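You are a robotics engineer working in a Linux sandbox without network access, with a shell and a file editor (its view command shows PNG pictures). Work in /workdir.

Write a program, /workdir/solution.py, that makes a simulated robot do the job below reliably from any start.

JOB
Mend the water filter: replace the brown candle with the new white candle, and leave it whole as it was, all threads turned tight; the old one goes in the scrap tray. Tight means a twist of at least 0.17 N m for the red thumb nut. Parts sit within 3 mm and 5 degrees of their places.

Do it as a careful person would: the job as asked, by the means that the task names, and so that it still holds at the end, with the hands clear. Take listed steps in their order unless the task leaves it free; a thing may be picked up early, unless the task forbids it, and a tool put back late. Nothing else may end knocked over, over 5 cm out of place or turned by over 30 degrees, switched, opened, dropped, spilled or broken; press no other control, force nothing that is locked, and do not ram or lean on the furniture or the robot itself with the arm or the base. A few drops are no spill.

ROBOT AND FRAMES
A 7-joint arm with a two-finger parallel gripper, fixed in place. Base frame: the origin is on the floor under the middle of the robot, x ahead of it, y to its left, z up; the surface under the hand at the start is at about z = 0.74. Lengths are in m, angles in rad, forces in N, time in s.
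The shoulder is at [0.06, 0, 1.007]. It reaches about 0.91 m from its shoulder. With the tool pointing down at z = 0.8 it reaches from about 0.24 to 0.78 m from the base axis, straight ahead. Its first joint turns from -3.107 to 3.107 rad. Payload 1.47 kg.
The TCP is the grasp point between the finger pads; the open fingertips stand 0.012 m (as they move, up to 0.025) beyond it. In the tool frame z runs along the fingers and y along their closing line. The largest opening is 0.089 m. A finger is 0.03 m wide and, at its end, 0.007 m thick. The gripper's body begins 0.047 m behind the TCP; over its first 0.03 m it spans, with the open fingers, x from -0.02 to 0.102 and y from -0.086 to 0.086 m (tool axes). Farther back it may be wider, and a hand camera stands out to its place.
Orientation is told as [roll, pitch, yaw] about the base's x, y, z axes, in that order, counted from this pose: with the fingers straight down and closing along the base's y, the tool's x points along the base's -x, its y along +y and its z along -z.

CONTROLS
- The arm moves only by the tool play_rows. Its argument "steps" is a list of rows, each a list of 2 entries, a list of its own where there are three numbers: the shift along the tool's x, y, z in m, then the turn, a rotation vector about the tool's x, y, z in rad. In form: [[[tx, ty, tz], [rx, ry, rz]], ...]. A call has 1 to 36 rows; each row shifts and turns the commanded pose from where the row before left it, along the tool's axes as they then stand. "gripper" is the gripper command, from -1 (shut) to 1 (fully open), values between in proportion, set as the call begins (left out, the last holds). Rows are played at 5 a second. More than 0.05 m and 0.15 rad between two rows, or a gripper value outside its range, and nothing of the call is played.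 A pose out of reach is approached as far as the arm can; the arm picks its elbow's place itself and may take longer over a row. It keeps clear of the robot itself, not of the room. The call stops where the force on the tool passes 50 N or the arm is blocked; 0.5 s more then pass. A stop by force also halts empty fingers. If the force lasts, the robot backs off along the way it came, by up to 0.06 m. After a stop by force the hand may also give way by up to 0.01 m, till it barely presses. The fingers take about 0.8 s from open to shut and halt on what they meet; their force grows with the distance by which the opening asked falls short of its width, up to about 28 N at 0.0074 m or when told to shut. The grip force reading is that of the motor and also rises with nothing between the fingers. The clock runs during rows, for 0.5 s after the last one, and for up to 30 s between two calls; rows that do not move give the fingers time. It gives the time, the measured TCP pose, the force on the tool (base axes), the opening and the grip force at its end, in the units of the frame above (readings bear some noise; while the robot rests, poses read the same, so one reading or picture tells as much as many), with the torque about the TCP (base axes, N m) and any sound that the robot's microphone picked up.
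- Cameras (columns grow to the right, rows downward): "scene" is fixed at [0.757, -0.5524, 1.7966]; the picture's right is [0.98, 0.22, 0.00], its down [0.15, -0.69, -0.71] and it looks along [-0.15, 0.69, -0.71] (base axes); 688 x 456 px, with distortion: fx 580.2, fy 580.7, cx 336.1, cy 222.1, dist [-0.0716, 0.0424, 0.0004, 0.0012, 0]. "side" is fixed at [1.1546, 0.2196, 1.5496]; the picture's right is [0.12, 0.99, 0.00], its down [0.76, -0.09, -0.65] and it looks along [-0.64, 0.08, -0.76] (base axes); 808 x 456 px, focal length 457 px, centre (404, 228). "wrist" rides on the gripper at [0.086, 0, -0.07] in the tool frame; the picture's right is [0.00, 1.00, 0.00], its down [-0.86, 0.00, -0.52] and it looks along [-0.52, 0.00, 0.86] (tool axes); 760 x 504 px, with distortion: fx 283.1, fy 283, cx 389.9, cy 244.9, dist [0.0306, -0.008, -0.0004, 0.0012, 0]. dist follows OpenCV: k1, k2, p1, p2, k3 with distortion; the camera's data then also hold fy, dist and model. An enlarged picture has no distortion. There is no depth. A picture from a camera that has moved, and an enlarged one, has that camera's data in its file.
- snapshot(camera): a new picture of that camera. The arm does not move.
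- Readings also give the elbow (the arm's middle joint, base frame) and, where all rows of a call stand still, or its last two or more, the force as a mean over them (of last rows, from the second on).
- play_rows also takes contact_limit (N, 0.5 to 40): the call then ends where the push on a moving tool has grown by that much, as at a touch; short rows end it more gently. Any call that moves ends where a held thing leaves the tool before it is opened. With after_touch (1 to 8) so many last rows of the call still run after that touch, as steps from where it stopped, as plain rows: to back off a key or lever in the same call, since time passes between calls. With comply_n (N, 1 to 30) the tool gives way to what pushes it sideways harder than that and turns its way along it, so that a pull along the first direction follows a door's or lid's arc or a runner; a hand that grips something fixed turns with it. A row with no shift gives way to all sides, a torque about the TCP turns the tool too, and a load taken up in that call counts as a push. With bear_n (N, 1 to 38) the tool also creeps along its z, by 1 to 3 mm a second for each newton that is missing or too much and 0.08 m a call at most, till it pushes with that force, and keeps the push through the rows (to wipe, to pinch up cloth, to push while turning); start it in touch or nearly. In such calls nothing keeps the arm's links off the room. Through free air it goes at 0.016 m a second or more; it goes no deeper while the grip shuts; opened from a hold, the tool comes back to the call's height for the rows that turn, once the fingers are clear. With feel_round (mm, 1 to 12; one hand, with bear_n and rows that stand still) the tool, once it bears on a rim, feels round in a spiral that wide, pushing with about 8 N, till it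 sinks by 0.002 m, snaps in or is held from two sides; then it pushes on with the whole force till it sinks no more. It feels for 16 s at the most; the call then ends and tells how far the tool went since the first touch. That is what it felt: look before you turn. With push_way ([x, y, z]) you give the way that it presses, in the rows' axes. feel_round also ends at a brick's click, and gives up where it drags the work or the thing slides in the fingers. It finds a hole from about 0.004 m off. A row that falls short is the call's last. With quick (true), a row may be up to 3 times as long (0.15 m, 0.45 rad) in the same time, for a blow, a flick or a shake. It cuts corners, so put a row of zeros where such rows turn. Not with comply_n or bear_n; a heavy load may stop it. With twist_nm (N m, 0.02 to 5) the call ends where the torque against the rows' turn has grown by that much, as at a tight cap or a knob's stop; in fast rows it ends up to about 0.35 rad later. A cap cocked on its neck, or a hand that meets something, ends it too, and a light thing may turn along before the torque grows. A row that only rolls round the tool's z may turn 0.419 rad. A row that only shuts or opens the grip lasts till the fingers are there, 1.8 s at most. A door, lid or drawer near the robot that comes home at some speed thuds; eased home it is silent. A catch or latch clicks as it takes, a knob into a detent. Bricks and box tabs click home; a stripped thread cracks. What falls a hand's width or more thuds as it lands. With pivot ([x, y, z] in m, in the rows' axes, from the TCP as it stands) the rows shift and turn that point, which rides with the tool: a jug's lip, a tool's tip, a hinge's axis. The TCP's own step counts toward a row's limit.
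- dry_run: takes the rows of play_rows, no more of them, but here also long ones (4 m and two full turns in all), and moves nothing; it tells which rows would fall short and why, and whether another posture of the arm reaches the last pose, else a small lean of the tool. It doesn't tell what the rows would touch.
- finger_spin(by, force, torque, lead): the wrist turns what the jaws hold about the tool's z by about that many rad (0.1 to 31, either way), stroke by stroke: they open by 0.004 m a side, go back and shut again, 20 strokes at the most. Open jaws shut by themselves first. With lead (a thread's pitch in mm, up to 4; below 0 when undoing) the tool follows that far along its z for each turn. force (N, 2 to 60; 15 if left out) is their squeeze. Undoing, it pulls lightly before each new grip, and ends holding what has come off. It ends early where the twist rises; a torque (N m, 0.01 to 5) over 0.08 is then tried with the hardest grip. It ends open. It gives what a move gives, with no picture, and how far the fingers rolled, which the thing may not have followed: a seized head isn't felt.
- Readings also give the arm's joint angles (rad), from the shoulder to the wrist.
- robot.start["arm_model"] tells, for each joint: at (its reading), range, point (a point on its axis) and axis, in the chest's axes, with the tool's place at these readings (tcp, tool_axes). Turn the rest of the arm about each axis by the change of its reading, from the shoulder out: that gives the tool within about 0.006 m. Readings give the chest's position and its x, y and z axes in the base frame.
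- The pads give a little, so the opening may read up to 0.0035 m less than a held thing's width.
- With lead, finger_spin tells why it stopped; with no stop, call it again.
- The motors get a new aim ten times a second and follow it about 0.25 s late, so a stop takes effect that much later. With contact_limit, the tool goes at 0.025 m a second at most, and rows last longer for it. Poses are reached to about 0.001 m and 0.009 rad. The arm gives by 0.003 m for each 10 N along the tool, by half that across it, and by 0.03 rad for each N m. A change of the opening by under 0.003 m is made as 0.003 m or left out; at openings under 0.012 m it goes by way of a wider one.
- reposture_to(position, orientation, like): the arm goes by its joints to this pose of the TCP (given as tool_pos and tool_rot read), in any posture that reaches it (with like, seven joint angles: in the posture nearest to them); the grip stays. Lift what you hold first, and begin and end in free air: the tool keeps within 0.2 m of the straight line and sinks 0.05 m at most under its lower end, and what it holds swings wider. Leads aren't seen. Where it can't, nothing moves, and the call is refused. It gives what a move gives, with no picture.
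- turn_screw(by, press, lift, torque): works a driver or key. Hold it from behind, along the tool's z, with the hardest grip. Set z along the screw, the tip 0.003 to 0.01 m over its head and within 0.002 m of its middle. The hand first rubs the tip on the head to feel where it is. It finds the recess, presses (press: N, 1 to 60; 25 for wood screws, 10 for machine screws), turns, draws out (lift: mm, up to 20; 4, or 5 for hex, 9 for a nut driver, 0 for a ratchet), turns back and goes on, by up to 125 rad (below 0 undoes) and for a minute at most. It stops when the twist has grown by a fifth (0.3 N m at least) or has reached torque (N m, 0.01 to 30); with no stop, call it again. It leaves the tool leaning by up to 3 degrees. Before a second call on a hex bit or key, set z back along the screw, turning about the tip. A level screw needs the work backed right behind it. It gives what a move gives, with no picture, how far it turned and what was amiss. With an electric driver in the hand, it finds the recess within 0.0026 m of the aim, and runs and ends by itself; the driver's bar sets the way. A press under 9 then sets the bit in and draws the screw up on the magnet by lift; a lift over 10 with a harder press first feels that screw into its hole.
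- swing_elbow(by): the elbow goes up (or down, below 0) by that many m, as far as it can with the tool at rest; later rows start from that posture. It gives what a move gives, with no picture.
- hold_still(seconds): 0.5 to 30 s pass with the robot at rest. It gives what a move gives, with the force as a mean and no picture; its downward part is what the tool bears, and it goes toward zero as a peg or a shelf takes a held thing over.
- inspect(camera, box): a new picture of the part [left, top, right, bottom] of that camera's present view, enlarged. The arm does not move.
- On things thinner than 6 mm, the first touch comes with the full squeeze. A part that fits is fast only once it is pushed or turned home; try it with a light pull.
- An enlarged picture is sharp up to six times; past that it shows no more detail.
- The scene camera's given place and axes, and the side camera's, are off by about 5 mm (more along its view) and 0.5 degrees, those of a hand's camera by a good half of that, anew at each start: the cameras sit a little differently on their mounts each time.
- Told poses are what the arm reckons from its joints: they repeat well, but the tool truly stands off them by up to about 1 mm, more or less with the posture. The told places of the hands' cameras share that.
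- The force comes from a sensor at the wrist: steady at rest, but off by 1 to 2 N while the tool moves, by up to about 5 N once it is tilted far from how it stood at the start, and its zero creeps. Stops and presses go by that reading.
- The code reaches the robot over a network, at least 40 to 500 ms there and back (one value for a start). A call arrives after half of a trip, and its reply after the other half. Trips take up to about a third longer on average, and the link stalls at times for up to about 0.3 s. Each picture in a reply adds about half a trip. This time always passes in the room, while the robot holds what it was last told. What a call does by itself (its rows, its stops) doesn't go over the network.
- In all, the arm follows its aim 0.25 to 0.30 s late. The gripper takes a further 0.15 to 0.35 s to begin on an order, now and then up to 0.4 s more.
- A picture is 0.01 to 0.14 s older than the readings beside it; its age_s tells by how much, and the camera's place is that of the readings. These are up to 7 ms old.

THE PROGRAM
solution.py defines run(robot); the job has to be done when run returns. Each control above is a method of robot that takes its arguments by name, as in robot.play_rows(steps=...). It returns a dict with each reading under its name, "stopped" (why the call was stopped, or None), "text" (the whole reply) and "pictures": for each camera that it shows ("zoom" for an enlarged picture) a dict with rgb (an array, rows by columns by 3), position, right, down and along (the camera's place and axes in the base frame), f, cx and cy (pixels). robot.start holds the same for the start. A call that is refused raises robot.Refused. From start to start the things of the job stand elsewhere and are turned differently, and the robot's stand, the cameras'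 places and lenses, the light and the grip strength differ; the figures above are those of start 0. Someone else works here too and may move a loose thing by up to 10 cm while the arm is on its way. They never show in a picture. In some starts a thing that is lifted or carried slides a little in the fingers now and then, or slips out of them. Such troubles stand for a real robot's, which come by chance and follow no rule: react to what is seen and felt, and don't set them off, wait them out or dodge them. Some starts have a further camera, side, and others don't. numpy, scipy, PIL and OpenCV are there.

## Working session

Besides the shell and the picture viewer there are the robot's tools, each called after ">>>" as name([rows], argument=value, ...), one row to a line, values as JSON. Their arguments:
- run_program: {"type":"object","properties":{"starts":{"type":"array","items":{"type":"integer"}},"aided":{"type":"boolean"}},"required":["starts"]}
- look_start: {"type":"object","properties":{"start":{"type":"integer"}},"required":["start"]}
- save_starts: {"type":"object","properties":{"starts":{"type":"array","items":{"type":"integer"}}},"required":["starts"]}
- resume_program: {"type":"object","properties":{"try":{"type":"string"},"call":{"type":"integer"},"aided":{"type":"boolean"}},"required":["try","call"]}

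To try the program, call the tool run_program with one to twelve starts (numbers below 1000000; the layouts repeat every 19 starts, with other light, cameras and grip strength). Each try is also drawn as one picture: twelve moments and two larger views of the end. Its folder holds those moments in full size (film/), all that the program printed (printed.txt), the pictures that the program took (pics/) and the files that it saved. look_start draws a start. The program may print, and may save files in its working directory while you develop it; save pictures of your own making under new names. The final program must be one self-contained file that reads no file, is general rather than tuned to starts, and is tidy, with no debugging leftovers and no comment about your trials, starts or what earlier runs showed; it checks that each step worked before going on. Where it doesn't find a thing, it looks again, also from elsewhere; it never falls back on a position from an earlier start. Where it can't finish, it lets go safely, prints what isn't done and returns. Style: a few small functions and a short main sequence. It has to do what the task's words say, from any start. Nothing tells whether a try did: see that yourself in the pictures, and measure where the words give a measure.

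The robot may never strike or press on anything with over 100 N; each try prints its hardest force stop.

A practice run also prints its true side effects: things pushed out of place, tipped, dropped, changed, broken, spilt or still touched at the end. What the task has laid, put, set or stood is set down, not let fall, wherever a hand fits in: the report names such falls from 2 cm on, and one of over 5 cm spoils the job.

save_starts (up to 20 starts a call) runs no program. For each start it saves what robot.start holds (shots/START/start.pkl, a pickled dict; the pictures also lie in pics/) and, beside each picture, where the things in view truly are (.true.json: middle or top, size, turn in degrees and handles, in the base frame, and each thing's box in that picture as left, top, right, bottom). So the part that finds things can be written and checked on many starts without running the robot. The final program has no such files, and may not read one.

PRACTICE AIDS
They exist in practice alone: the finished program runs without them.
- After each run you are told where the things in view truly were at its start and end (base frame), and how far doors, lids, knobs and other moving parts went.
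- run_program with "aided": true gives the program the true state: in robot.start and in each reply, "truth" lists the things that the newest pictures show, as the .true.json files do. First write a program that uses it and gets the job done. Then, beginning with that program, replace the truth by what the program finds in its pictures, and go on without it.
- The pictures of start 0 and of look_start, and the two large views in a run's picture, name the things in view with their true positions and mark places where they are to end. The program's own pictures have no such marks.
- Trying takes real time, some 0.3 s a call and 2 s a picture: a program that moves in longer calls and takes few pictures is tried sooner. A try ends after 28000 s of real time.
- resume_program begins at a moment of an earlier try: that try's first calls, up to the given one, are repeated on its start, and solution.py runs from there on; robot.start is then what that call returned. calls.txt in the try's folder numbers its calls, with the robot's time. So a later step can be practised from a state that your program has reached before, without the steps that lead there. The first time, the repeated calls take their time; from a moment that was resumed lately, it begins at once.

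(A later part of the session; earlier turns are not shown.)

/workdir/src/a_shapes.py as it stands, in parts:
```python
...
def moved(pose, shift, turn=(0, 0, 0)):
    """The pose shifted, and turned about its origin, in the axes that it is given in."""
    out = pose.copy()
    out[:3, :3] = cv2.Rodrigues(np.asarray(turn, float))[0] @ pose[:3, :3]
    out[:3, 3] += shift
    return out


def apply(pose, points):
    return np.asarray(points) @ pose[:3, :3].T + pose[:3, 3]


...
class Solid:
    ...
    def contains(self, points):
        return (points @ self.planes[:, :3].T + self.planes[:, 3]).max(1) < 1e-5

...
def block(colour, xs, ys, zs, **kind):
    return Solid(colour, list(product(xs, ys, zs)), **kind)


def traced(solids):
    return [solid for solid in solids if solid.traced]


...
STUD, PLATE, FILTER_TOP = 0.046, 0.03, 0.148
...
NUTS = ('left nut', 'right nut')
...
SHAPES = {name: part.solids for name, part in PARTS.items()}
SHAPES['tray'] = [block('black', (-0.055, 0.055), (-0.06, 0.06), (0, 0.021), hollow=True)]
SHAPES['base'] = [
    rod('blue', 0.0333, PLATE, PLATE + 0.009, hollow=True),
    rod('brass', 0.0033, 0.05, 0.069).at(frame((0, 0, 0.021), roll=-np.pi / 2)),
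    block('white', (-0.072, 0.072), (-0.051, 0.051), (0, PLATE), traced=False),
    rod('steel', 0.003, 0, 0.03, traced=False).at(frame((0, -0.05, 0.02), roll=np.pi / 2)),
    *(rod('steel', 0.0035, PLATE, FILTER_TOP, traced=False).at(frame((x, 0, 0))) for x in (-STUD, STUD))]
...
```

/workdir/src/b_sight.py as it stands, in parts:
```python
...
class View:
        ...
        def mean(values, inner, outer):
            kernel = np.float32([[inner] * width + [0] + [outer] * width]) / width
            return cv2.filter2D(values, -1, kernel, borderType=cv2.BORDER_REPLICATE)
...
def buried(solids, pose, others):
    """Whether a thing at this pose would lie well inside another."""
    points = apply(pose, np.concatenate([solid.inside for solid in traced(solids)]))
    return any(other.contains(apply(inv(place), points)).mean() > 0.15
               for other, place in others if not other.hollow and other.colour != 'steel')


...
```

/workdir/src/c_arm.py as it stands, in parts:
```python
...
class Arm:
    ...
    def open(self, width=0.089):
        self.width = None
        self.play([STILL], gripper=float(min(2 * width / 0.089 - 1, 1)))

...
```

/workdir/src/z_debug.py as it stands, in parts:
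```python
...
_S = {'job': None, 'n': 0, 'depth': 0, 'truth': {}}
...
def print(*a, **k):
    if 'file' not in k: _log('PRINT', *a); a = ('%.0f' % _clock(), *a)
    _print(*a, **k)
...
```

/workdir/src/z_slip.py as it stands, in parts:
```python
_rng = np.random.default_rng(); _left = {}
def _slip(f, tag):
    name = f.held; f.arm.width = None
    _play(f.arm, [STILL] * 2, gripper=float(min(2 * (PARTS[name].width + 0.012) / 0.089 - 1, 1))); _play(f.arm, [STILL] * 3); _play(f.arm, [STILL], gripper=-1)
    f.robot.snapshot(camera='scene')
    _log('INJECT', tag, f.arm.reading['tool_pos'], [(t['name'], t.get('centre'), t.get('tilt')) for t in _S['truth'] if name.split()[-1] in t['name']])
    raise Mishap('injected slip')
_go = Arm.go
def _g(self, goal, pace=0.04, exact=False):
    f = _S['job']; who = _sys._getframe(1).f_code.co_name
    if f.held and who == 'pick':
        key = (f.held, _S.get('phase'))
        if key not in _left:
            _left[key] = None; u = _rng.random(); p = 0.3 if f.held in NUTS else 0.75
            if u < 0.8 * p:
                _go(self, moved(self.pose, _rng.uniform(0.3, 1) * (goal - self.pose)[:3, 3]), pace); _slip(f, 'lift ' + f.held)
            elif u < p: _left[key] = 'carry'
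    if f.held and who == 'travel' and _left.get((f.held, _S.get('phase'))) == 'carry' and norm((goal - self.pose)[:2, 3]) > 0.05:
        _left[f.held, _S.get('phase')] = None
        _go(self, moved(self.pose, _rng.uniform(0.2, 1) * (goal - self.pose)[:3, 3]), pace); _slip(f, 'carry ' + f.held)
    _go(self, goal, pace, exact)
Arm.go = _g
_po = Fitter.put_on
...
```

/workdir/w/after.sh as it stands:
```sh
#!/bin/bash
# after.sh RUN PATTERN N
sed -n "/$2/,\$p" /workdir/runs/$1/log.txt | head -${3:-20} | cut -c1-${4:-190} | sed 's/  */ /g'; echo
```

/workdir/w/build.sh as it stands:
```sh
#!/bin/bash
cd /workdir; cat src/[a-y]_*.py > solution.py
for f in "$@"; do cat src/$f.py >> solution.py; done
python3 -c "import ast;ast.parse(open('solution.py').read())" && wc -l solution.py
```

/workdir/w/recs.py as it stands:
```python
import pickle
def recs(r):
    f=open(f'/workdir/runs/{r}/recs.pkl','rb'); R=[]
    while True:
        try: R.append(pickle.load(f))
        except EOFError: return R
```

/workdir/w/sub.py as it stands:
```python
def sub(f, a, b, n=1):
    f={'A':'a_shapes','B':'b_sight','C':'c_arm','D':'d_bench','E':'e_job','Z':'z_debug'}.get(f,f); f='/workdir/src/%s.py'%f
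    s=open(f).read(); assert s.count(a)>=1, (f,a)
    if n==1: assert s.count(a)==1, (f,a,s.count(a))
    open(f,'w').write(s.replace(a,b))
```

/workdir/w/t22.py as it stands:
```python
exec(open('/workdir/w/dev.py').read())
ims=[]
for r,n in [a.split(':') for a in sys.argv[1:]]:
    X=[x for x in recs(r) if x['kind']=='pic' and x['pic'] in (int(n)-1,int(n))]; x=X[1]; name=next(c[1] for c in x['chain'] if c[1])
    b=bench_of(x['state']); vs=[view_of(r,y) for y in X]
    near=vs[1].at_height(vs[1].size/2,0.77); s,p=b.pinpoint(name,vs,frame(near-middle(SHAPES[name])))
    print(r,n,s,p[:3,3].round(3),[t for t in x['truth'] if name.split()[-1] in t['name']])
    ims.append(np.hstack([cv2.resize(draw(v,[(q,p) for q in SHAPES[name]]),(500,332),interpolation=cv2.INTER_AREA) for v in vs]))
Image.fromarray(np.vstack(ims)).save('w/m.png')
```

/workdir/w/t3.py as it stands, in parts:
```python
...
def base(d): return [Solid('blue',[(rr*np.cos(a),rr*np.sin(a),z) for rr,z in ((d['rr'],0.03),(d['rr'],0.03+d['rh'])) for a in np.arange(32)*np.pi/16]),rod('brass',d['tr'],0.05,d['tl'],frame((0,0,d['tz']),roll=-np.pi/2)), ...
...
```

View /workdir/w/m.png

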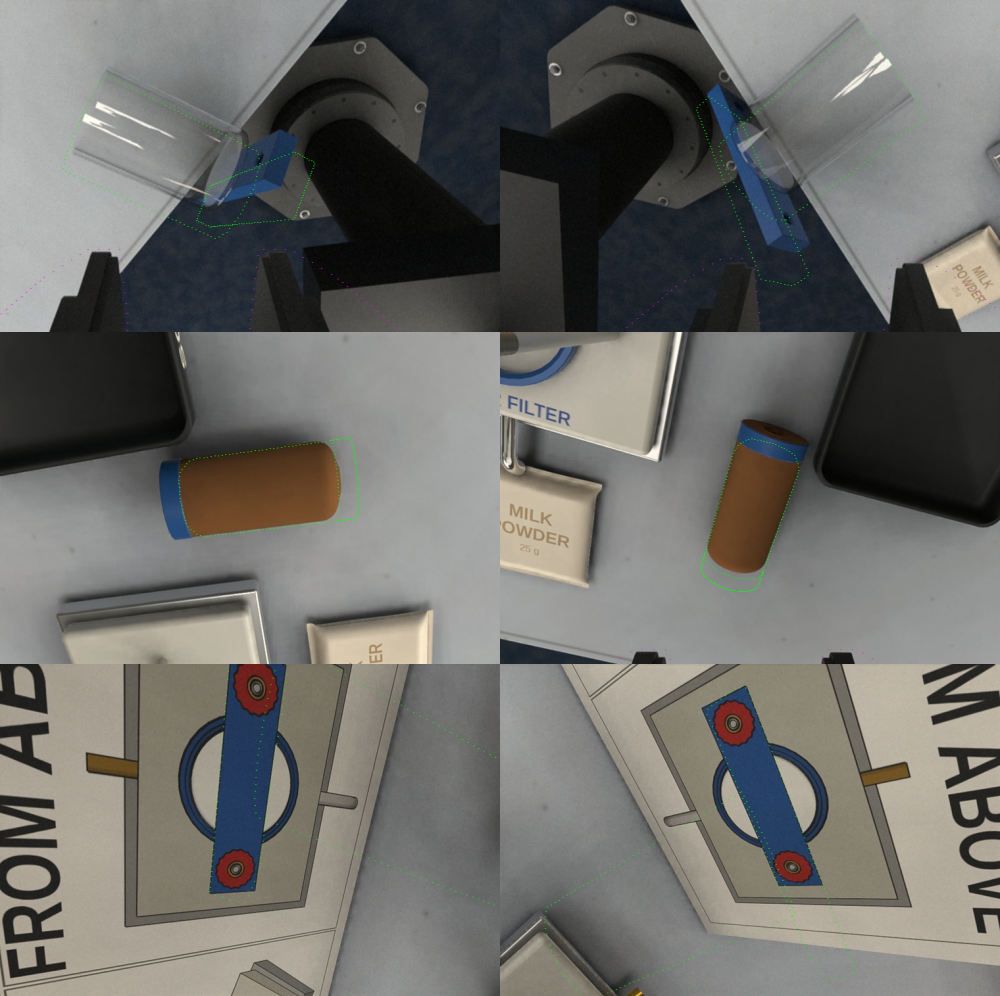

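```bash
cd /workdir; python3 - <<'E'
exec(open('w/sub.py').read())
sub('A','''SHAPES['base'] = [
''','''PLINTH = block('white', (-0.072, 0.072), (-0.051, 0.051), (0, PLATE), traced=False)
SHAPES['base'] = [
''')
sub('A','''    block('white', (-0.072, 0.072), (-0.051, 0.051), (0, PLATE), traced=False),
''','''    PLINTH,
''')
sub('B','''    """Whether a thing at this pose would lie well inside another."""
    points = apply(pose, np.concatenate([solid.inside for solid in traced(solids)]))
    return any(other.contains(apply(inv(place), points)).mean() > 0.15
               for other, place in others if not other.hollow and other.colour != 'steel')''','''    """Whether a thing at this pose would lie well inside the filter's base."""
    points = apply(pose, np.concatenate([solid.inside for solid in traced(solids)]))
    return any(other.contains(apply(inv(place), points)).mean() > 0.15 for other, place in others if other is PLINTH)''')
s=open('src/z_slip.py').read()
a=s.index('def _g(self'); b=s.index('Arm.go = _g')
s=s[:a]+'''def _g(self, goal, pace=0.04, exact=False):
    f = _S['job']; who = _sys._getframe(1).f_code.co_name; way = (goal - self.pose)[:3, 3]
    key = (f.held, _S.get('phase'))
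    if f.held and who == 'pick' and key not in _left:
        _left[key] = None
        if _rng.random() < (0.55 if f.held in NUTS else 0.8):
            d = _rng.uniform(0.04, 0.16)
            if d < norm(way): _go(self, moved(self.pose, d / norm(way) * way), pace); _slip(f, 'lift ' + f.held)
            _left[key] = 2 * (d - norm(way))
    if f.held and who == 'travel' and _left.get(key) and norm(way[:2]) > 0.03:
        d = _left[key]; _left[key] = None
        _go(self, moved(self.pose, min(1, d / norm(way)) * way), pace); _slip(f, 'carry ' + f.held)
    _go(self, goal, pace, exact)
'''+s[b:]
open('src/z_slip.py','w').write(s)
E
python3 w/t22.py 023_start22:38 023_start23:40 023_start21:46| cut -c1-100; w/build.sh z_debug z_slip
```

```text
023_start22 38 0.827433628318584 [0.656 0.061 0.758] [{'name': 'white candle', 'centre': [0.469, 0.3
1420 solution.py
Traceback (most recent call last):
  File "/workdir/w/t22.py", line 4, in <module>
    X=[x for x in recs(r) if x['kind']=='pic' and x['pic'] in (int(n)-1,int(n))]; x=X[1]; name=next(c[1] for c in x['chain'] if c[1])
                                                                                    ~^^^
IndexError: list index out of range
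```

```bash
cd /workdir; python3 - <<'E'
exec(open('w/recs.py').read())
for r in ('023_start23','023_start21','023_start24'):
    print(r,[x['pic'] for x in recs(r) if x['kind']=='pic' and [c[0] for c in x['chain']][:2]==['close_up','search'] and any(c[1]=='white candle' for c in x['chain'])])
E
python3 w/t22.py 023_start23:43 023_start23:46 023_start24:46 2>&1| cut -c1-70
```

```text
023_start23 [42, 43, 45, 46]
023_start21 [46, 47]
023_start24 [43, 44, 46, 47, 49, 50, 52, 53, 57, 58, 60, 61, 63, 64, 66, 67, 69, 70, 72, 73, 75, 76]
023_start23 43 0.2318840579710145 [0.477 0.291 0.768] [{'name': 'white
023_start23 46 0.23684210526315788 [0.468 0.314 0.777] [{'name': 'whit
023_start24 46 0.3597560975609756 [0.532 0.326 0.815] [{'name': 'white
```

>>> run_program(starts=[29,30,31,32,33,34,35,36,37,40], aided=true)

```text
start 29: the program ran to its end; ended at 918 s after 383 calls; force stops 0; side effects: none; picture: runs/024_start29/film.png
truly, at the start (base frame, m): filter base middle [0.536, 0.382, 0.814], turned -60.0 degrees; white candle middle [0.467, 0.539, 0.78], turned -9.0 degrees; filter housing middle [0.543, 0.386, 0.821], turned -60.0 degrees; red thumb nut middle [0.52, 0.426, 0.88], turned -60.0 degrees; red thumb nut middle [0.566, 0.346, 0.88], turned -60.0 degrees; brown candle middle [0.543, 0.386, 0.81], turned -60.0 degrees; scrap tray top [0.722, 0.241, 0.744], turned -62.0 degrees; milk powder sachet middle [0.449, 0.321, 0.748], turned -60.0 degrees
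truly, at the end (base frame, m): filter base middle [0.536, 0.382, 0.814], turned -60.0 degrees; white candle middle [0.543, 0.386, 0.81], turned -52.0 degrees; filter housing middle [0.492, 0.562, 0.789], turned -60.0 degrees; red thumb nut middle [0.594, 0.253, 0.747], turned 130.0 degrees; red thumb nut middle [0.442, 0.459, 0.747], turned 159.0 degrees; brown candle middle [0.722, 0.241, 0.784], turned 92.0 degrees; scrap tray top [0.722, 0.241, 0.744], turned -62.0 degrees; milk powder sachet middle [0.449, 0.321, 0.748], turned -60.0 degrees
truly, parts that move: locking tongue turns from 0 (shut) to 60 (open) degrees: -6 at the start, -6 to -6 on the way, -6 at the end; locking tab turns from 0 (shut) to 90 (open) degrees: -0 at the start, -0 to -0 on the way, -0 at the end; cardboard box lid turns from 0 (shut) to 180 (open) degrees: 179.5 at the start, 179.5 to 179.5 on the way, 179.5 at the end; tuck flap turns from 0 (shut) to 90 (open) degrees: 3 at the start, 3 to 3 on the way, 3 at the end; lamp shade turns from -50 (shut) to 40 (open) degrees: 0 at the start, 0 to 0 on the way, 0 at the end; lamp gooseneck turns from -70 (shut) to 70 (open) degrees: -0 at the start, -0 to -0 on the way, -0 at the end
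380 The right nut: injected slip. Trying again.
441 The housing: injected slip. Trying again.
556 The brown candle: injected slip. Trying again.
732 The housing: injected slip. Trying again.
912 Stopped: the housing is nowhere to be seen. Not done: put on the housi

start 30: the program ran to its end; ended at 908 s after 504 calls; force stops 0; side effects: none; picture: runs/024_start30/film.png
truly, at the start (base frame, m): filter base middle [0.461, 0.27, 0.814], turned -37.0 degrees; white candle middle [0.383, 0.372, 0.78], turned -37.0 degrees; filter housing middle [0.466, 0.276, 0.821], turned -37.0 degrees; red thumb nut middle [0.429, 0.304, 0.88], turned -37.0 degrees; red thumb nut middle [0.502, 0.249, 0.88], turned -37.0 degrees; brown candle middle [0.466, 0.276, 0.81], turned -37.0 degrees; scrap tray top [0.648, 0.164, 0.744], turned -37.0 degrees; milk powder sachet middle [0.405, 0.18, 0.748], turned -37.0 degrees; scrap tray middle [0.648, 0.164, 0.751], turned -37.0 degrees
truly, at the end (base frame, m): filter base middle [0.461, 0.27, 0.814], turned -37.0 degrees; white candle middle [0.465, 0.277, 0.81], turned 117.0 degrees; filter housing middle [0.466, 0.277, 0.821], turned 142.0 degrees; red thumb nut middle [0.429, 0.304, 0.886], turned -82.0 degrees; red thumb nut middle [0.502, 0.249, 0.886], turned 18.0 degrees; brown candle middle [0.648, 0.164, 0.784], turned -37.0 degrees; scrap tray top [0.648, 0.164, 0.744], turned -37.0 degrees; milk powder sachet middle [0.405, 0.18, 0.748], turned -37.0 degrees; scrap tray middle [0.648, 0.164, 0.751], turned -37.0 degrees; can of kidney beans middle [0.725, 0.459, 0.908], turned 65.0 degrees; water filter leaflet middle [0.441, 0.596, 0.883], turned -44.0 degrees; locking tab middle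 [0.728, 0.567, 1.001], turned to -0.0 degrees (shut 0.0, open 90.0); locking tongue middle [0.72, 0.575, 1.017], turned to -6.0 degrees (shut 0.0, open 60.0); tall cardboard box middle [0.788, 0.504, 0.885], turned -45.0 degrees; crank cap middle [0.845, 0.28, 0.747], turned 38.0 degrees; peanut bag middle [0.805, 0.523, 0.902], turned -45.0 degrees
truly, parts that move: locking tongue turns from 0 (shut) to 60 (open) degrees: -6 at the start, -6 to -6 on the way, -6 at the end; locking tab turns from 0 (shut) to 90 (open) degrees: -0 at the start, -0 to -0 on the way, -0 at the end; cardboard box lid turns from 0 (shut) to 180 (open) degrees: 179.5 at the start, 179.5 to 179.5 on the way, 179.5 at the end; tuck flap turns from 0 (shut) to 90 (open) degrees: 3 at the start, 3 to 3 on the way, 3 at the end; lamp shade turns from -50 (shut) to 40 (open) degrees: 0 at the start, 0 to 0 on the way, 0 at the end; lamp gooseneck turns from -70 (shut) to 70 (open) degrees: -0 at the start, -0 to -0 on the way, -0 at the end
214 The left nut: injected slip. Trying again.
389 The housing: injected slip. Trying again.
524 The white candle: injected slip. Trying again.
620 The housing: injected slip. Trying again.
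737 The housing: it met something above the place where it was to stand. T
904 Stopped: test ends. Not done: run down the left nut, run down the righ

start 31: the program ran to its end; ended at 1146 s after 585 calls; force stops 0; side effects: wf bowl was dropped, not set down; wf clogged was dropped, not set down; wf candle was dropped, not set down; picture: runs/024_start31/film.png
truly, at the start (base frame, m): filter base middle [0.565, 0.181, 0.814], turned -12.0 degrees; white candle middle [0.488, 0.309, 0.78], turned -21.0 degrees; filter housing middle [0.567, 0.189, 0.821], turned -12.0 degrees; red thumb nut middle [0.522, 0.199, 0.88], turned -12.0 degrees; red thumb nut middle [0.612, 0.179, 0.88], turned -12.0 degrees; brown candle middle [0.567, 0.189, 0.81], turned -12.0 degrees; scrap tray top [0.782, 0.084, 0.744], turned -33.0 degrees; milk powder sachet middle [0.553, 0.076, 0.748], turned -13.0 degrees
truly, at the end (base frame, m): filter base middle [0.565, 0.181, 0.814], turned -12.0 degrees; white candle middle [0.566, 0.189, 0.81], turned 140.0 degrees; filter housing middle [0.566, 0.189, 0.821], turned 167.0 degrees; red thumb nut middle [0.522, 0.199, 0.886], turned -118.0 degrees; red thumb nut middle [0.611, 0.179, 0.886], turned -120.0 degrees; brown candle middle [0.787, 0.085, 0.784], turned 4.0 degrees; scrap tray top [0.782, 0.084, 0.744], turned -33.0 degrees; milk powder sachet middle [0.552, 0.076, 0.748], turned -12.0 degrees; scrap tray middle [0.782, 0.084, 0.751], turned -33.0 degrees; water filter leaflet middle [0.558, 0.513, 0.883], turned -42.0 degrees; can of kidney beans middle [0.867, 0.388, 0.908], turned 65.0 degrees; locking tab middle [0.87, 0.496, 1.001], turned to -0.0 degrees (shut 0.0, open 90.0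); locking tongue middle [0.861, 0.505, 1.017], turned to -6.0 degrees (shut 0.0, open 60.0); tall cardboard box middle [0.929, 0.434, 0.885], turned -45.0 degrees
truly, parts that move: locking tongue turns from 0 (shut) to 60 (open) degrees: -6 at the start, -6 to -6 on the way, -6 at the end; locking tab turns from 0 (shut) to 90 (open) degrees: -0 at the start, -0 to -0 on the way, -0 at the end; cardboard box lid turns from 0 (shut) to 180 (open) degrees: 179.5 at the start, 179.5 to 179.5 on the way, 179.5 at the end; tuck flap turns from 0 (shut) to 90 (open) degrees: 3 at the start, 3 to 3 on the way, 3 at the end; lamp shade turns from -50 (shut) to 40 (open) degrees: 0 at the start, 0 to 0 on the way, 0 at the end; lamp gooseneck turns from -70 (shut) to 70 (open) degrees: -0 at the start, -0 to -0 on the way, -0 at the end; lamp button slides from 0 (shut) to 3 (open) mm: -0 at the start, -0 to -0 on the way, -0 at the end
228 The left nut: injected slip. Trying again.
593 The housing: injected slip. Trying again.
636 The housing: it slipped in the fingers. Trying again.
724 The brown candle: injected slip. Trying again.
831 The white candle: injected slip. Trying again.
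930 The housing: injected slip. Trying again.
1024 The left nut: it slipped in the fingers. Trying again.
1142 Stopped: test ends. Not done: run down the left nut, run down the righ

start 32: the program ran to its end; ended at 1137 s after 580 calls; force stops 0; side effects: none; picture: runs/024_start32/film.png
truly, at the start (base frame, m): filter base middle [0.476, 0.314, 0.814], turned -22.0 degrees; white candle middle [0.397, 0.442, 0.78], turned -13.0 degrees; filter housing middle [0.479, 0.321, 0.821], turned -22.0 degrees; red thumb nut middle [0.436, 0.338, 0.88], turned -22.0 degrees; red thumb nut middle [0.522, 0.304, 0.88], turned -22.0 degrees; brown candle middle [0.479, 0.321, 0.81], turned -22.0 degrees; scrap tray top [0.625, 0.171, 0.744], turned -18.0 degrees; milk powder sachet middle [0.446, 0.212, 0.748], turned -22.0 degrees; scrap tray middle [0.625, 0.171, 0.751], turned -18.0 degrees
truly, at the end (base frame, m): filter base middle [0.479, 0.306, 0.814], turned -18.0 degrees; white candle middle [0.481, 0.314, 0.81], turned 122.0 degrees; filter housing middle [0.482, 0.314, 0.821], turned -19.0 degrees; red thumb nut middle [0.437, 0.328, 0.886], turned -93.0 degrees; red thumb nut middle [0.525, 0.299, 0.886], turned -157.0 degrees; brown candle middle [0.624, 0.171, 0.784], turned 147.0 degrees; scrap tray top [0.625, 0.171, 0.744], turned -18.0 degrees; milk powder sachet middle [0.446, 0.206, 0.748], turned -22.0 degrees; scrap tray middle [0.625, 0.171, 0.751], turned -18.0 degrees; water filter leaflet middle [0.462, 0.612, 0.883], turned -44.0 degrees; can of kidney beans middle [0.761, 0.494, 0.908], turned 65.0 degrees; trail meal pouch middle [0.81, 0.527, 0.838], turned -45.0 degrees; locking tab middle [0.763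, 0.602, 1.001], turned to -0.0 degrees (shut 0.0, open 90.0); locking tongue middle [0.755, 0.611, 1.017], turned to -6.0 degrees (shut 0.0, open 60.0); tall cardboard box middle [0.823, 0.54, 0.885], turned -45.0 degrees; peanut bag middle [0.84, 0.559, 0.902], turned -45.0 degrees
truly, parts that move: locking tongue turns from 0 (shut) to 60 (open) degrees: -6 at the start, -6 to -6 on the way, -6 at the end; locking tab turns from 0 (shut) to 90 (open) degrees: -0 at the start, -0 to -0 on the way, -0 at the end; cardboard box lid turns from 0 (shut) to 180 (open) degrees: 179.5 at the start, 179.5 to 179.5 on the way, 179.5 at the end; tuck flap turns from 0 (shut) to 90 (open) degrees: 3 at the start, 3 to 3 on the way, 3 at the end; lamp shade turns from -50 (shut) to 40 (open) degrees: 0 at the start, 0 to 0 on the way, 0 at the end; lamp gooseneck turns from -70 (shut) to 70 (open) degrees: -0 at the start, -0 to -0 on the way, -0 at the end; lamp neck turns from -35 (shut) to 30 (open) degrees: 0.2 at the start, 0.2 to 0.2 on the way, 0.2 at the end; lamp button slides from 0 (shut) to 3 (open) mm: -0 at the start, -0 to -0 on the way, -0 at the end
441 The brown candle: it slipped in the fingers. Trying again.
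547 The white candle: injected slip. Trying again.
647 The housing: injected slip. Trying again.
813 The left nut: injected slip. Trying again.
873 The left nut: it slipped in the fingers. Trying again.
1132 Stopped: test ends. Not done: run down the left nut, run down the righ

start 33: the program ran to its end; ended at 913 s after 331 calls; force stops 0; side effects: none; picture: runs/024_start33/film.png
truly, at the start (base frame, m): filter base middle [0.675, 0.259, 0.814], turned -57.0 degrees; white candle middle [0.553, 0.415, 0.78], turned -60.0 degrees; filter housing middle [0.682, 0.263, 0.821], turned -57.0 degrees; red thumb nut middle [0.656, 0.302, 0.88], turned -57.0 degrees; red thumb nut middle [0.707, 0.225, 0.88], turned -57.0 degrees; brown candle middle [0.682, 0.263, 0.81], turned -57.0 degrees; scrap tray top [0.821, 0.159, 0.744], turned -31.0 degrees; milk powder sachet middle [0.593, 0.192, 0.748], turned -57.0 degrees
truly, at the end (base frame, m): filter base middle [0.675, 0.259, 0.814], turned -57.0 degrees; white candle middle [0.553, 0.415, 0.78], turned -60.0 degrees; filter housing middle [0.682, 0.263, 0.821], turned -56.0 degrees; red thumb nut middle [0.484, 0.411, 0.747], turned 163.0 degrees; red thumb nut middle [0.634, 0.217, 0.752], turned -15.0 degrees; brown candle middle [0.682, 0.263, 0.81], turned -57.0 degrees; scrap tray top [0.821, 0.159, 0.744], turned -31.0 degrees; milk powder sachet middle [0.575, 0.181, 0.749]; scrap tray middle [0.821, 0.159, 0.751], turned -31.0 degrees; water filter leaflet middle [0.626, 0.597, 0.883], turned -42.0 degrees; can of kidney beans middle [0.938, 0.459, 0.908], turned 65.0 degrees
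truly, parts that move: locking tab turns from 0 (shut) to 90 (open) degrees: -0 at the start, -0 to -0 on the way, -0 at the end; locking tongue turns from 0 (shut) to 60 (open) degrees: -6 at the start, -6 to -6 on the way, -6 at the end; cardboard box lid turns from 0 (shut) to 180 (open) degrees: 179.5 at the start, 179.5 to 179.5 on the way, 179.5 at the end; lamp shade turns from -50 (shut) to 40 (open) degrees: 0 at the start, 0 to 0 on the way, 0 at the end; lamp gooseneck turns from -70 (shut) to 70 (open) degrees: -0 at the start, -0 to -0 on the way, -0 at the end
395 The right nut: injected slip. Trying again.
447 The right nut: it lay too close to something and had to be pushed clea
504 The right nut: it lay too close to something and had to be pushed clea
565 The right nut: it lay too close to something and had to be pushed clea
624 The right nut: it lay too close to something and had to be pushed clea
684 The right nut: it lay too close to something and had to be pushed clea
740 The right nut: it lay too close to something and had to be pushed clea
796 The right nut: it lay too close to something and had to be pushed clea
853 The right nut: it lay too close to something and had to be pushed clea
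903 The right nut: the hand met something on its way down. Trying again.
908 Stopped: the right nut would not go to its place. Not done: take off t

start 34: the program ran to its end; ended at 715 s after 326 calls; force stops 0; side effects: none; picture: runs/024_start34/film.png
truly, at the start (base frame, m): filter base middle [0.528, 0.283, 0.814], turned -70.0 degrees; white candle middle [0.404, 0.42, 0.78], turned -17.0 degrees; filter housing middle [0.535, 0.286, 0.821], turned -70.0 degrees; red thumb nut middle [0.519, 0.329, 0.88], turned -70.0 degrees; red thumb nut middle [0.551, 0.242, 0.88], turned -70.0 degrees; brown candle middle [0.535, 0.286, 0.81], turned -70.0 degrees; scrap tray top [0.651, 0.133, 0.744], turned -55.0 degrees; milk powder sachet middle [0.432, 0.237, 0.748], turned -70.0 degrees
truly, at the end (base frame, m): filter base middle [0.527, 0.283, 0.814], turned -70.0 degrees; white candle middle [0.404, 0.42, 0.78], turned -17.0 degrees; filter housing middle [0.534, 0.285, 0.822], turned -70.0 degrees; red thumb nut middle [0.331, 0.424, 0.747], turned 159.0 degrees; red thumb nut middle [0.491, 0.321, 0.777], turned 162.0 degrees; brown candle middle [0.534, 0.285, 0.81], turned -70.0 degrees; scrap tray top [0.651, 0.133, 0.744], turned -55.0 degrees; milk powder sachet middle [0.432, 0.237, 0.748], turned -69.0 degrees; water filter leaflet middle [0.508, 0.589, 0.883], turned -47.0 degrees; scrap tray middle [0.651, 0.133, 0.751], turned -55.0 degrees; can of kidney beans middle [0.796, 0.459, 0.908], turned 65.0 degrees; locking tab middle [0.799, 0.567, 1.001], turned to -0.0 degrees (shut 0.0, open 90.0); locking tongue middle [0.79, 0.575, 1.017], turned to -6.0 degrees (shut 0.0, open 60.0); trail meal pouch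 middle [0.845, 0.492, 0.838], turned -45.0 degrees
truly, parts that move: locking tongue turns from 0 (shut) to 60 (open) degrees: -6 at the start, -6 to -6 on the way, -6 at the end; locking tab turns from 0 (shut) to 90 (open) degrees: -0 at the start, -0 to -0 on the way, -0 at the end; cardboard box lid turns from 0 (shut) to 180 (open) degrees: 179.5 at the start, 179.5 to 179.5 on the way, 179.5 at the end; tuck flap turns from 0 (shut) to 90 (open) degrees: 3 at the start, 3 to 3 on the way, 3 at the end; lamp shade turns from -50 (shut) to 40 (open) degrees: 0 at the start, 0 to 0 on the way, 0 at the end
340 The right nut: injected slip. Trying again.
380 The right nut: it lay too close to something and had to be pushed clea
422 The right nut: it lay too close to something and had to be pushed clea
463 The right nut: it lay too close to something and had to be pushed clea
504 The right nut: it lay too close to something and had to be pushed clea
545 The right nut: it lay too close to something and had to be pushed clea
585 The right nut: it lay too close to something and had to be pushed clea
627 The right nut: it lay too close to something and had to be pushed clea
668 The right nut: it lay too close to something and had to be pushed clea
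708 The right nut: it lay too close to something and had to be pushed clea
712 Stopped: the right nut would not go to its place. Not done: take off t

start 35: the program ran to its end; ended at 1129 s after 515 calls; force stops 0; side effects: wf bowl on the floor; picture: runs/024_start35/film.png
truly, at the start (base frame, m): filter base middle [0.579, 0.288, 0.814], turned -46.0 degrees; white candle middle [0.5, 0.397, 0.78], turned -18.0 degrees; filter housing middle [0.584, 0.293, 0.821], turned -46.0 degrees; red thumb nut middle [0.552, 0.327, 0.88], turned -46.0 degrees; red thumb nut middle [0.616, 0.26, 0.88], turned -46.0 degrees; brown candle middle [0.584, 0.293, 0.81], turned -46.0 degrees; scrap tray top [0.713, 0.191, 0.744], turned 145.0 degrees; milk powder sachet middle [0.513, 0.173, 0.748], turned -57.0 degrees
truly, at the end (base frame, m): filter base middle [0.579, 0.288, 0.814], turned -46.0 degrees; white candle middle [0.584, 0.294, 0.81], turned 29.0 degrees; filter housing middle [0.366, 0.245, 0.028], turned -43.0 degrees; red thumb nut middle [0.455, 0.236, 0.747], turned 178.0 degrees; red thumb nut middle [0.662, 0.05, 0.747], turned 70.0 degrees; brown candle middle [0.713, 0.19, 0.784], turned 134.0 degrees; scrap tray top [0.714, 0.191, 0.744], turned 145.0 degrees; lamp shade middle [0.327, 0.771, 0.979], turned to 0.0 degrees (shut -50.0, open 40.0); lamp gooseneck middle [0.265, 0.806, 0.967], turned to -0.0 degrees (shut -70.0, open 70.0); water filter leaflet middle [0.55, 0.553, 0.883], turned -45.0 degrees
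truly, parts that move: locking tongue turns from 0 (shut) to 60 (open) degrees: -6 at the start, -6 to -6 on the way, -6 at the end; locking tab turns from 0 (shut) to 90 (open) degrees: -0 at the start, -0 to -0 on the way, -0 at the end; cardboard box lid turns from 0 (shut) to 180 (open) degrees: 179.5 at the start, 179.5 to 179.5 on the way, 179.5 at the end; tuck flap turns from 0 (shut) to 90 (open) degrees: 3 at the start, 3 to 3 on the way, 3 at the end; lamp shade turns from -50 (shut) to 40 (open) degrees: 0 at the start, 0 to 0 on the way, 0 at the end; lamp gooseneck turns from -70 (shut) to 70 (open) degrees: -0 at the start, -0 to -0 on the way, -0 at the end; lamp neck turns from -35 (shut) to 30 (open) degrees: 0.2 at the start, 0.2 to 0.2 on the way, 0.2 at the end; lamp button slides from 0 (shut) to 3 (open) mm: -0 at the start, -0 to -0 on the way, -0 at the end
389 The right nut: injected slip. Trying again.
454 The right nut: it slipped in the fingers. Trying again.
639 The housing: injected slip. Trying again.
749 The brown candle: injected slip. Trying again.
867 The white candle: injected slip. Trying again.
975 The housing: injected slip. Trying again.
1124 Stopped: the housing is nowhere to be seen. Not done: put on the housi

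start 36: the program ran to its end; ended at 1041 s after 442 calls; force stops 0; side effects: none; picture: runs/024_start36/film.png
truly, at the start (base frame, m): filter base middle [0.59, 0.209, 0.814], turned -47.0 degrees; white candle middle [0.46, 0.294, 0.78], turned -55.0 degrees; filter housing middle [0.595, 0.215, 0.821], turned -47.0 degrees; red thumb nut middle [0.564, 0.248, 0.88], turned -47.0 degrees; red thumb nut middle [0.627, 0.181, 0.88], turned -47.0 degrees; brown candle middle [0.595, 0.215, 0.81], turned -47.0 degrees; scrap tray top [0.771, 0.102, 0.744], turned -29.0 degrees; water filter leaflet middle [0.55, 0.482, 0.883], turned -45.0 degrees; milk powder sachet middle [0.513, 0.103, 0.748], turned -57.0 degrees; lamp shade middle [0.327, 0.701, 0.979], turned to 0.0 degrees (shut -50.0, open 40.0)
truly, at the end (base frame, m): filter base middle [0.59, 0.209, 0.814], turned -47.0 degrees; white candle middle [0.46, 0.294, 0.78], turned -55.0 degrees; filter housing middle [0.635, 0.021, 0.791], turned -77.0 degrees; red thumb nut middle [0.388, 0.225, 0.747], turned -92.0 degrees; red thumb nut middle [0.462, 0.177, 0.747], turned 176.0 degrees; brown candle middle [0.596, 0.215, 0.81], turned -49.0 degrees; scrap tray top [0.771, 0.102, 0.744], turned -29.0 degrees; milk powder sachet middle [0.513, 0.103, 0.748], turned -57.0 degrees; scrap tray middle [0.771, 0.102, 0.751], turned -29.0 degrees; can of kidney beans middle [0.831, 0.352, 0.908], turned 65.0 degrees; crank cap middle [0.951, 0.174, 0.747], turned 38.0 degrees
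truly, parts that move: lamp shade turns from -50 (shut) to 40 (open) degrees: 0 at the start, 0 to 0 on the way, 0 at the end; locking tongue turns from 0 (shut) to 60 (open) degrees: -6 at the start, -6 to -6 on the way, -6 at the end; locking tab turns from 0 (shut) to 90 (open) degrees: -0 at the start, -0 to -0 on the way, -0 at the end; cardboard box lid turns from 0 (shut) to 180 (open) degrees: 179.5 at the start, 179.5 to 179.5 on the way, 179.5 at the end; tuck flap turns from 0 (shut) to 90 (open) degrees: 3 at the start, 3 to 3 on the way, 3 at the end; lamp gooseneck turns from -70 (shut) to 70 (open) degrees: -0 at the start, -0 to -0 on the way, -0 at the end; lamp neck turns from -35 (shut) to 30 (open) degrees: 0.2 at the start, 0.2 to 0.2 on the way, 0.2 at the end; lamp button slides from 0 (shut) to 3 (open) mm: -0 at the start, -0 to -0 on the way, -0 at the end
253 The left nut: injected slip. Trying again.
649 The housing: injected slip. Trying again.
712 The housing: the fingers did not close on it. Trying again.
749 The housing: the fingers did not close on it. Trying again.
787 The housing: the fingers did not close on it. Trying again.
825 The housing: the fingers did not close on it. Trying again.
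860 The housing: the fingers did not close on it. Trying again.
895 The housing: the fingers did not close on it. Trying again.
932 The housing: the fingers did not close on it. Trying again.
967 The housing: the fingers did not close on it. Trying again.
1035 Stopped: the housing would not go to its place. Not done: take off the

start 37: the program ran to its end; ended at 793 s after 404 calls; force stops 0; side effects: none; picture: runs/024_start37/film.png
truly, at the start (base frame, m): filter base middle [0.588, 0.297, 0.814], turned -35.0 degrees; white candle middle [0.506, 0.43, 0.78], turned -36.0 degrees; filter housing middle [0.592, 0.303, 0.821], turned -35.0 degrees; red thumb nut middle [0.555, 0.33, 0.88], turned -35.0 degrees; red thumb nut middle [0.63, 0.276, 0.88], turned -35.0 degrees; brown candle middle [0.592, 0.303, 0.81], turned -35.0 degrees; scrap tray top [0.803, 0.18, 0.744], turned -32.0 degrees; milk powder sachet middle [0.535, 0.205, 0.748], turned -36.0 degrees; water filter leaflet middle [0.566, 0.571, 0.883], turned -45.0 degrees
truly, at the end (base frame, m): filter base middle [0.587, 0.297, 0.814], turned -35.0 degrees; white candle middle [0.592, 0.304, 0.81], turned -80.0 degrees; filter housing middle [0.591, 0.303, 0.821], turned -35.0 degrees; red thumb nut middle [0.554, 0.33, 0.886], turned 162.0 degrees; red thumb nut middle [0.63, 0.277, 0.886], turned 39.0 degrees; brown candle middle [0.798, 0.182, 0.784], turned -5.0 degrees; scrap tray top [0.803, 0.18, 0.744], turned -32.0 degrees; milk powder sachet middle [0.529, 0.205, 0.749]; water filter leaflet middle [0.566, 0.571, 0.883], turned -45.0 degrees; scrap tray middle [0.803, 0.18, 0.751], turned -32.0 degrees; can of kidney beans middle [0.867, 0.458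, 0.908], turned 65.0 degrees; locking tab middle [0.87, 0.566, 1.001], turned to -0.0 degrees (shut 0.0, open 90.0); locking tongue middle [0.861, 0.575, 1.017], turned to -6.0 degrees (shut 0.0, open 60.0); tall cardboard box middle [0.929, 0.504, 0.885], turned -45.0 degrees; peanut bag middle [0.946, 0.523, 0.902], turned -45.0 degrees; crank cap middle [0.986, 0.279, 0.747], turned 37.0 degrees
truly, parts that move: locking tongue turns from 0 (shut) to 60 (open) degrees: -6 at the start, -6 to -6 on the way, -6 at the end; locking tab turns from 0 (shut) to 90 (open) degrees: -0 at the start, -0 to -0 on the way, -0 at the end; cardboard box lid turns from 0 (shut) to 180 (open) degrees: 179.5 at the start, 179.5 to 179.5 on the way, 179.5 at the end; tuck flap turns from 0 (shut) to 90 (open) degrees: 3 at the start, 3 to 3 on the way, 3 at the end; lamp shade turns from -50 (shut) to 40 (open) degrees: 0 at the start, 0 to 0 on the way, 0 at the end
220 The left nut: injected slip. Trying again.
371 The right nut: injected slip. Trying again.
469 The brown candle: injected slip. Trying again.
713 The right nut: injected slip. Trying again.
789 Stopped: test ends. Not done: run down the left nut, run down the righ

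start 40: the program ran to its end; ended at 831 s after 348 calls; force stops 0; side effects: none; picture: runs/024_start40/film.png
truly, at the start (base frame, m): filter base middle [0.615, 0.325, 0.814], turned -45.0 degrees; white candle middle [0.477, 0.384, 0.78], turned -47.0 degrees; filter housing middle [0.621, 0.331, 0.821], turned -45.0 degrees; red thumb nut middle [0.588, 0.363, 0.88], turned -45.0 degrees; red thumb nut middle [0.653, 0.298, 0.88], turned -45.0 degrees; brown candle middle [0.621, 0.331, 0.81], turned -45.0 degrees; scrap tray top [0.728, 0.224, 0.744], turned -44.0 degrees; milk powder sachet middle [0.513, 0.244, 0.748], turned -58.0 degrees
truly, at the end (base frame, m): filter base middle [0.615, 0.326, 0.814], turned -45.0 degrees; white candle middle [0.522, 0.455, 0.758], turned -60.0 degrees; filter housing middle [0.451, 0.501, 0.791], turned -18.0 degrees; red thumb nut middle [0.472, 0.315, 0.747], turned -132.0 degrees; red thumb nut middle [0.597, 0.19, 0.747], turned 121.0 degrees; brown candle middle [0.727, 0.224, 0.784], turned 137.0 degrees; scrap tray top [0.728, 0.224, 0.744], turned -44.0 degrees; water filter leaflet middle [0.569, 0.64, 0.883], turned -38.0 degrees; milk powder sachet middle [0.513, 0.244, 0.748], turned -58.0 degrees; can of kidney beans middle [0.832, 0.494, 0.908], turned 65.0 degrees; scrap tray middle [0.728, 0.224, 0.751], turned -44.0 degrees; locking tongue middle [0.826, 0.61, 1.017], turned to -6.0 degrees (shut 0.0, open 60.0); locking tab middle [0.834, 0.602, 1.001], turned to -0.0 degrees (shut 0.0, open 90.0); trail meal pouch middle [0.881, 0.527, 0.838], turned -45.0 degrees; tall cardboard box middle [0.894, 0.54, 0.885], turned -45.0 degrees; peanut bag middle [0.911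, 0.558, 0.902], turned -45.0 degrees
truly, parts that move: locking tongue turns from 0 (shut) to 60 (open) degrees: -6 at the start, -6 to -6 on the way, -6 at the end; locking tab turns from 0 (shut) to 90 (open) degrees: -0 at the start, -0 to -0 on the way, -0 at the end; cardboard box lid turns from 0 (shut) to 180 (open) degrees: 179.5 at the start, 179.5 to 179.5 on the way, 179.5 at the end; tuck flap turns from 0 (shut) to 90 (open) degrees: 3 at the start, 3 to 3 on the way, 3 at the end; lamp shade turns from -50 (shut) to 40 (open) degrees: 0 at the start, 0 to 0 on the way, 0 at the end; lamp gooseneck turns from -70 (shut) to 70 (open) degrees: -0 at the start, -0 to -0 on the way, -0 at the end
409 The right nut: injected slip. Trying again.
470 The housing: injected slip. Trying again.
578 The brown candle: injected slip. Trying again.
695 The white candle: injected slip. Trying again.
755 The white candle: it lay too close to something and had to be pushed c
789 The white candle: it lay too close to something and had to be pushed c
819 The white candle: it lay too close to something and had to be pushed c
827 Stopped: the arm does not reach where the white candle is or has to go
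```

```bash
cd /workdir; w/after.sh 024_start33 'INJECT' 32 140; w/after.sh 024_start34 'INJECT' 24 140;  w/after.sh 024_start36 'INJECT.*housing' 30 140
```

```text
 395.3 INJECT carry right nut [0.6635, 0.1242, 0.9351] [('red thumb nut', [0.484, 0.411, 0.747], 0), ('red thumb nut', [0.641, 0.204, 0.7
 395.3 PRINT The right nut: injected slip. Trying again.
 395.3 back_off 
 399.5 search right nut 
 403.7 best red+brass 6 0.3s 0.72 (0.6417 0.2064 0.7552 y-0.12 t3.14) d087
 416.8 best red+brass 57 5.8s 0.76 (0.6428 0.2133 0.7502 y-0.19 t1.58) d088
 416.8 best red+brass 54 4.1s 0.75 (0.6428 0.2133 0.7503 y-0.19 t1.57) d089
 416.8 best red+brass 3 0.3s 0.00 (0.7069 0.2261 0.8730 y-0.98 t0.00) d090
 416.8 true right nut [ 0.4 1.8 -0.3] tilt 90 90
 416.8 pick right nut 
 416.8 choose 3 0.0s cost 0.566 [0.64 0.198 0.769] [-4.9 -0.35 0. ]
 416.8 shove right nut 
 416.8 choose 24 0.0s cost 0.324 [0.641 0.172 0.768] [-4.71 0. 0. ]
 445.3 . 14 2.5 [0.6403, 0.195, 0.7672] j7 1.724 F [-0.5, -0.6, 0.2] T 0.0 o 0.0036 0.0 stopped in row 7: the force on the tool changed 
 446.8 PRINT The right nut: it lay too close to something and had to be pushed clea
 446.8 back_off 
 459.5 fit red+brass 0.00 (0.6428 0.2633 0.7517 y-0.19 t1.57) d [0. 0. 0.] d091
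 459.5 search right nut 
 463.4 best red+brass 6 0.3s 0.86 (0.6397 0.2138 0.7517 y-2.19 t1.57) d092
 476.2 best red+brass 39 4.6s 0.66 (0.6329 0.2171 0.7609 y0.03 t2.91) d093
 476.2 best red+brass 36 2.7s 0.85 (0.6325 0.2256 0.7501 y-0.00 t1.57) d094
 476.2 best red+brass 3 0.4s 0.00 (0.7069 0.2261 0.8730 y-0.98 t0.00) d095
 476.2 true right nut [-0.5 1. -0.3] tilt 90 90
 476.2 pick right nut 
 476.2 choose 3 0.0s cost 0.728 [0.632 0.21 0.769] [-4.72 -0.35 0. ]
 476.2 shove right nut 
 476.2 choose 24 0.0s cost 0.394 [0.624 0.185 0.768] [-4.97 0. 0. ]
 502.3 . 13 2.5 [0.6269, 0.196, 0.7668] j7 2.026 F [0.3, -0.6, 0.4] T -0.01 o 0.004 0.0 stopped in row 4: the force on the tool changed 
 503.8 PRINT The right nut: it lay too close to something and had to be pushed clea
 503.8 back_off 
 516.9 fit red+brass 0.00 (0.6455 0.2739 0.7517 y-0.00 t1.57) d [0. 0. 0.] d096
 516.9 search right nut 

 340.0 INJECT carry right nut [0.4864, 0.3179, 0.9341] [('red thumb nut', [0.331, 0.424, 0.747], 0), ('red thumb nut', [0.485, 0.318, 0.7
 340.0 PRINT The right nut: injected slip. Trying again.
 340.0 back_off 
 344.5 search right nut 
 350.0 best red+brass 6 0.5s 0.56 (0.7056 0.5543 0.7517 y-2.70 t1.57) d090
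 350.0 best red+brass 6 0.0s 0.00 (0.0000 0.0000 -1.0000 y0.00 t0.00) d091
 350.0 best red+brass 6 0.5s 0.93 (0.4838 0.3201 0.7700 y-0.04 t0.00) d092
 361.5 best red+brass 39 2.0s 0.93 (0.4848 0.3187 0.7701 y-0.26 t0.02) d093
 361.5 best red+brass 36 1.8s 0.93 (0.4847 0.3188 0.7700 y-0.15 t0.00) d094
 361.5 best red+brass 3 0.1s 0.00 (0.5504 0.2425 0.8730 y-1.21 t0.00) d095
 361.5 true right nut [-0.3 0.8 0.6] tilt 0 0
 361.5 pick right nut 
 361.5 choose 72 0.1s cost 0.419 [0.477 0.318 0.799] [ 0.1 -0.35 -0. ]
 361.5 shove right nut 
 361.5 choose 24 0.0s cost 0.126 [0.45 0.31 0.798] [0.26 0. 0. ]
 378.9 . 14 2.5 [0.4632, 0.3123, 0.7976] j7 -2.485 F [-1.0, -0.5, -0.5] T 0.01 o 0.004 0.0 stopped in row 5: the force on the tool chang
 380.2 PRINT The right nut: it lay too close to something and had to be pushed clea
 380.2 back_off 
 387.3 fit red+brass 0.00 (0.5330 0.3318 0.7700 y-0.15 t0.00) d [0. 0. 0.] d096
 387.3 search right nut 
 390.4 best red+brass 6 0.5s 0.58 (0.5426 0.5005 0.7517 y1.30 t1.57) d097
 390.4 best red+brass 6 0.5s 0.41 (0.5978 0.4392 0.7552 y-0.06 t3.14) d098
 390.4 best red+brass 6 0.0s 0.00 (0.0000 0.0000 -1.0000 y0.00 t0.00) d099
 390.4 best red+brass 6 0.5s 0.93 (0.4893 0.3219 0.7700 y-0.05 t0.00) d100

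 649.4 INJECT carry housing [0.5803, 0.2085, 0.9977] [('filter housing', [0.59, 0.211, 0.827], 15)]
 649.4 PRINT The housing: injected slip. Trying again.
 649.4 back_off 
 654.6 search housing 
 659.6 best blue+glass 12 0.4s 0.74 (0.5524 0.2860 0.7670 y0.79 t1.24) d095
 659.6 best blue+glass 12 0.2s 0.58 (0.5795 0.2019 0.7400 y2.31 t0.00) d096
 659.6 best blue+glass 12 0.5s 0.84 (0.5791 0.2048 0.7700 y2.31 t0.00) d097
 676.5 best blue+glass 134 4.2s 0.75 (0.5896 0.2059 0.7719 y2.31 t0.11) d098
 676.5 best blue+glass 131 4.0s 0.68 (0.5791 0.2044 0.7704 y2.30 t0.00) d099
 676.5 best blue+glass 3 0.2s 0.13 (0.5945 0.2143 0.8019 y-0.84 t0.00) d100
 676.5 true housing [-5.8 -5.8 -3.9] tilt 15 6
 676.5 pick housing 
 676.5 choose 6 0.0s cost 0.095 [0.582 0.205 0.86 ] [-3.97 0. 0. ]
 696.5 fit blue+glass 0.78 (0.5893 0.2068 0.7719 y2.31 t0.11) d [-0.3 0.9 0. ] d101
 696.5 true housing [-6.1 -4.9 -3.9] tilt 15 6
 712.5 PRINT The housing: the fingers did not close on it. Trying again.
 712.5 back_off 
 724.4 fit blue+glass 0.81 (0.5905 0.2054 0.7719 y2.31 t0.11) d [ 1.2 -1.4 0. ] d102
 724.4 true housing [-4.9 -6.4 -3.9] tilt 15 6
 724.4 pick housing 
 724.4 choose 6 0.0s cost 0.055 [0.583 0.204 0.86 ] [-0.83 0. 0. ]
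 732.9 fit blue+glass 0.81 (0.5902 0.2052 0.7719 y2.31 t0.11) d [-0.3 -0.2 0. ] d103
 732.9 true housing [-5.2 -6.6 -3.9] tilt 15 6
 748.9 PRINT The housing: the fingers did not close on it. Trying again.
 748.9 back_off 
 758.7 fit blue+glass 0.82 (0.5911 0.2052 0.7719 y2.31 t0.11) d [ 0.9 -0. 0. ] d104
 758.7 true housing [-4.3 -5.6 -3.9] tilt 14 6
 758.7 pick housing 
 758.7 choose 6 0.0s cost 0.062 [0.583 0.204 0.86 ] [-3.97 0. 0. ]
 771.2 fit blue+glass 0.74 (0.5897 0.2061 0.7719 y2.31 t0.11) d [-1.5 1. 0. ] d105
```

```bash
cd /workdir; w/after.sh 024_start29 'INJECT lift housing .0.4' 14 140; w/after.sh 024_start40 'INJECT.*white' 12 140; grep -h INJECT runs/024_start35/log.txt | tail -1 | cut -c1-150; for f in runs/02[34]*/log.txt; do grep -h -B1 "PRINT.*slipped" $f | sed 's/  */ /g; s/j7.*stopped in//; s/the held.*//' | cut -c1-70 | paste - - ; done; python3 - <<'E'
exec(open('w/recs.py').read())
print([x['pic'] for x in recs('024_start29') if x['kind']=='pic' and x['state']['reading']['clock']>732][:8])
E
python3 - <<'E'
from PIL import Image
import glob
f=lambda r,k: Image.open(sorted(glob.glob(f'runs/{r}/film/*'))[k]).resize((500,312))
m=Image.new('RGB',(1000,624))
for k,(r,n) in enumerate([('024_start29',-1),('024_start40',-1),('024_start36',-3),('024_start33',-1)]): m.paste(f(r,n),(k%2*500,k//2*312))
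m.save('w/m.png')
E
```

```text
 577.7 INJECT lift brown candle [0.6206, 0.3316, 0.9272] [('white candle', [0.477, 0.384, 0.78], 0), ('brown candle', [0.62, 0.331, 0.81]
 577.7 PRINT The brown candle: injected slip. Trying again.
 577.7 back_off 
 583.3 search brown candle 
 593.4 best blue+brown 111 6.7s 0.70 (0.6201 0.3318 0.7700 y-0.06 t0.00) d112
 593.4 best blue+brown 108 5.4s 0.70 (0.6201 0.3317 0.7700 y-0.06 t0.00) d113
 593.4 best blue+brown 3 0.4s 0.70 (0.6201 0.3317 0.7700 y-0.80 t0.00) d114
 593.4 true brown candle [0.1 0.7 0. ] tilt 0 0
 593.4 pick brown candle 
 593.4 choose 72 0.1s cost 0.005 [0.62 0.332 0.845] [-3.41 0. 0. ]
 615.1 fit blue+brown 0.65 (0.6201 0.3316 0.7702 y-0.06 t0.00) d [-0. -0.2 0.2] d115
 615.1 true brown candle [0.1 0.6 0.2] tilt 0 0

 974.8    INJECT lift housing [0.4243, 0.3313, 0.8985] [('filter housing', [0.366, 0.246, 0.028], 90)]
 979.9 . 28 [0.4753, 0.3392, 0.952]  row 13: 	 979.9 PRINT The left nut: it slipped in the fingers. Trying again.
 320.7 true right nut [-1.3 0. 0.3] tilt 0 0	 334.8 PRINT The right nut: it slipped in the fingers. Trying again.
 635.5 . 13 [0.5672, 0.1889, 0.9227]  row 6: 	 635.5 PRINT The housing: it slipped in the fingers. Trying again.
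--	1024.0 . 11 [0.3924, 0.2561, 0.8204]  row 5: 
1024.0 PRINT The left nut: it slipped in the fingers. Trying again.	
 441.1 . 13 [0.4769, 0.321, 0.91]  row 6: 	 441.1 PRINT The brown candle: it slipped in the fingers. Trying again
--	 873.1 . 6 [0.2548, 0.4901, 0.9401]  row 4: 
 873.1 PRINT The left nut: it slipped in the fingers. Trying again.	
 454.4 . 13 [0.3912, 0.4414, 0.9393]  row 13: 	 454.4 PRINT The right nut: it slipped in the fingers. Trying again.
[52, 53, 54, 55, 56, 57, 58, 59]
```

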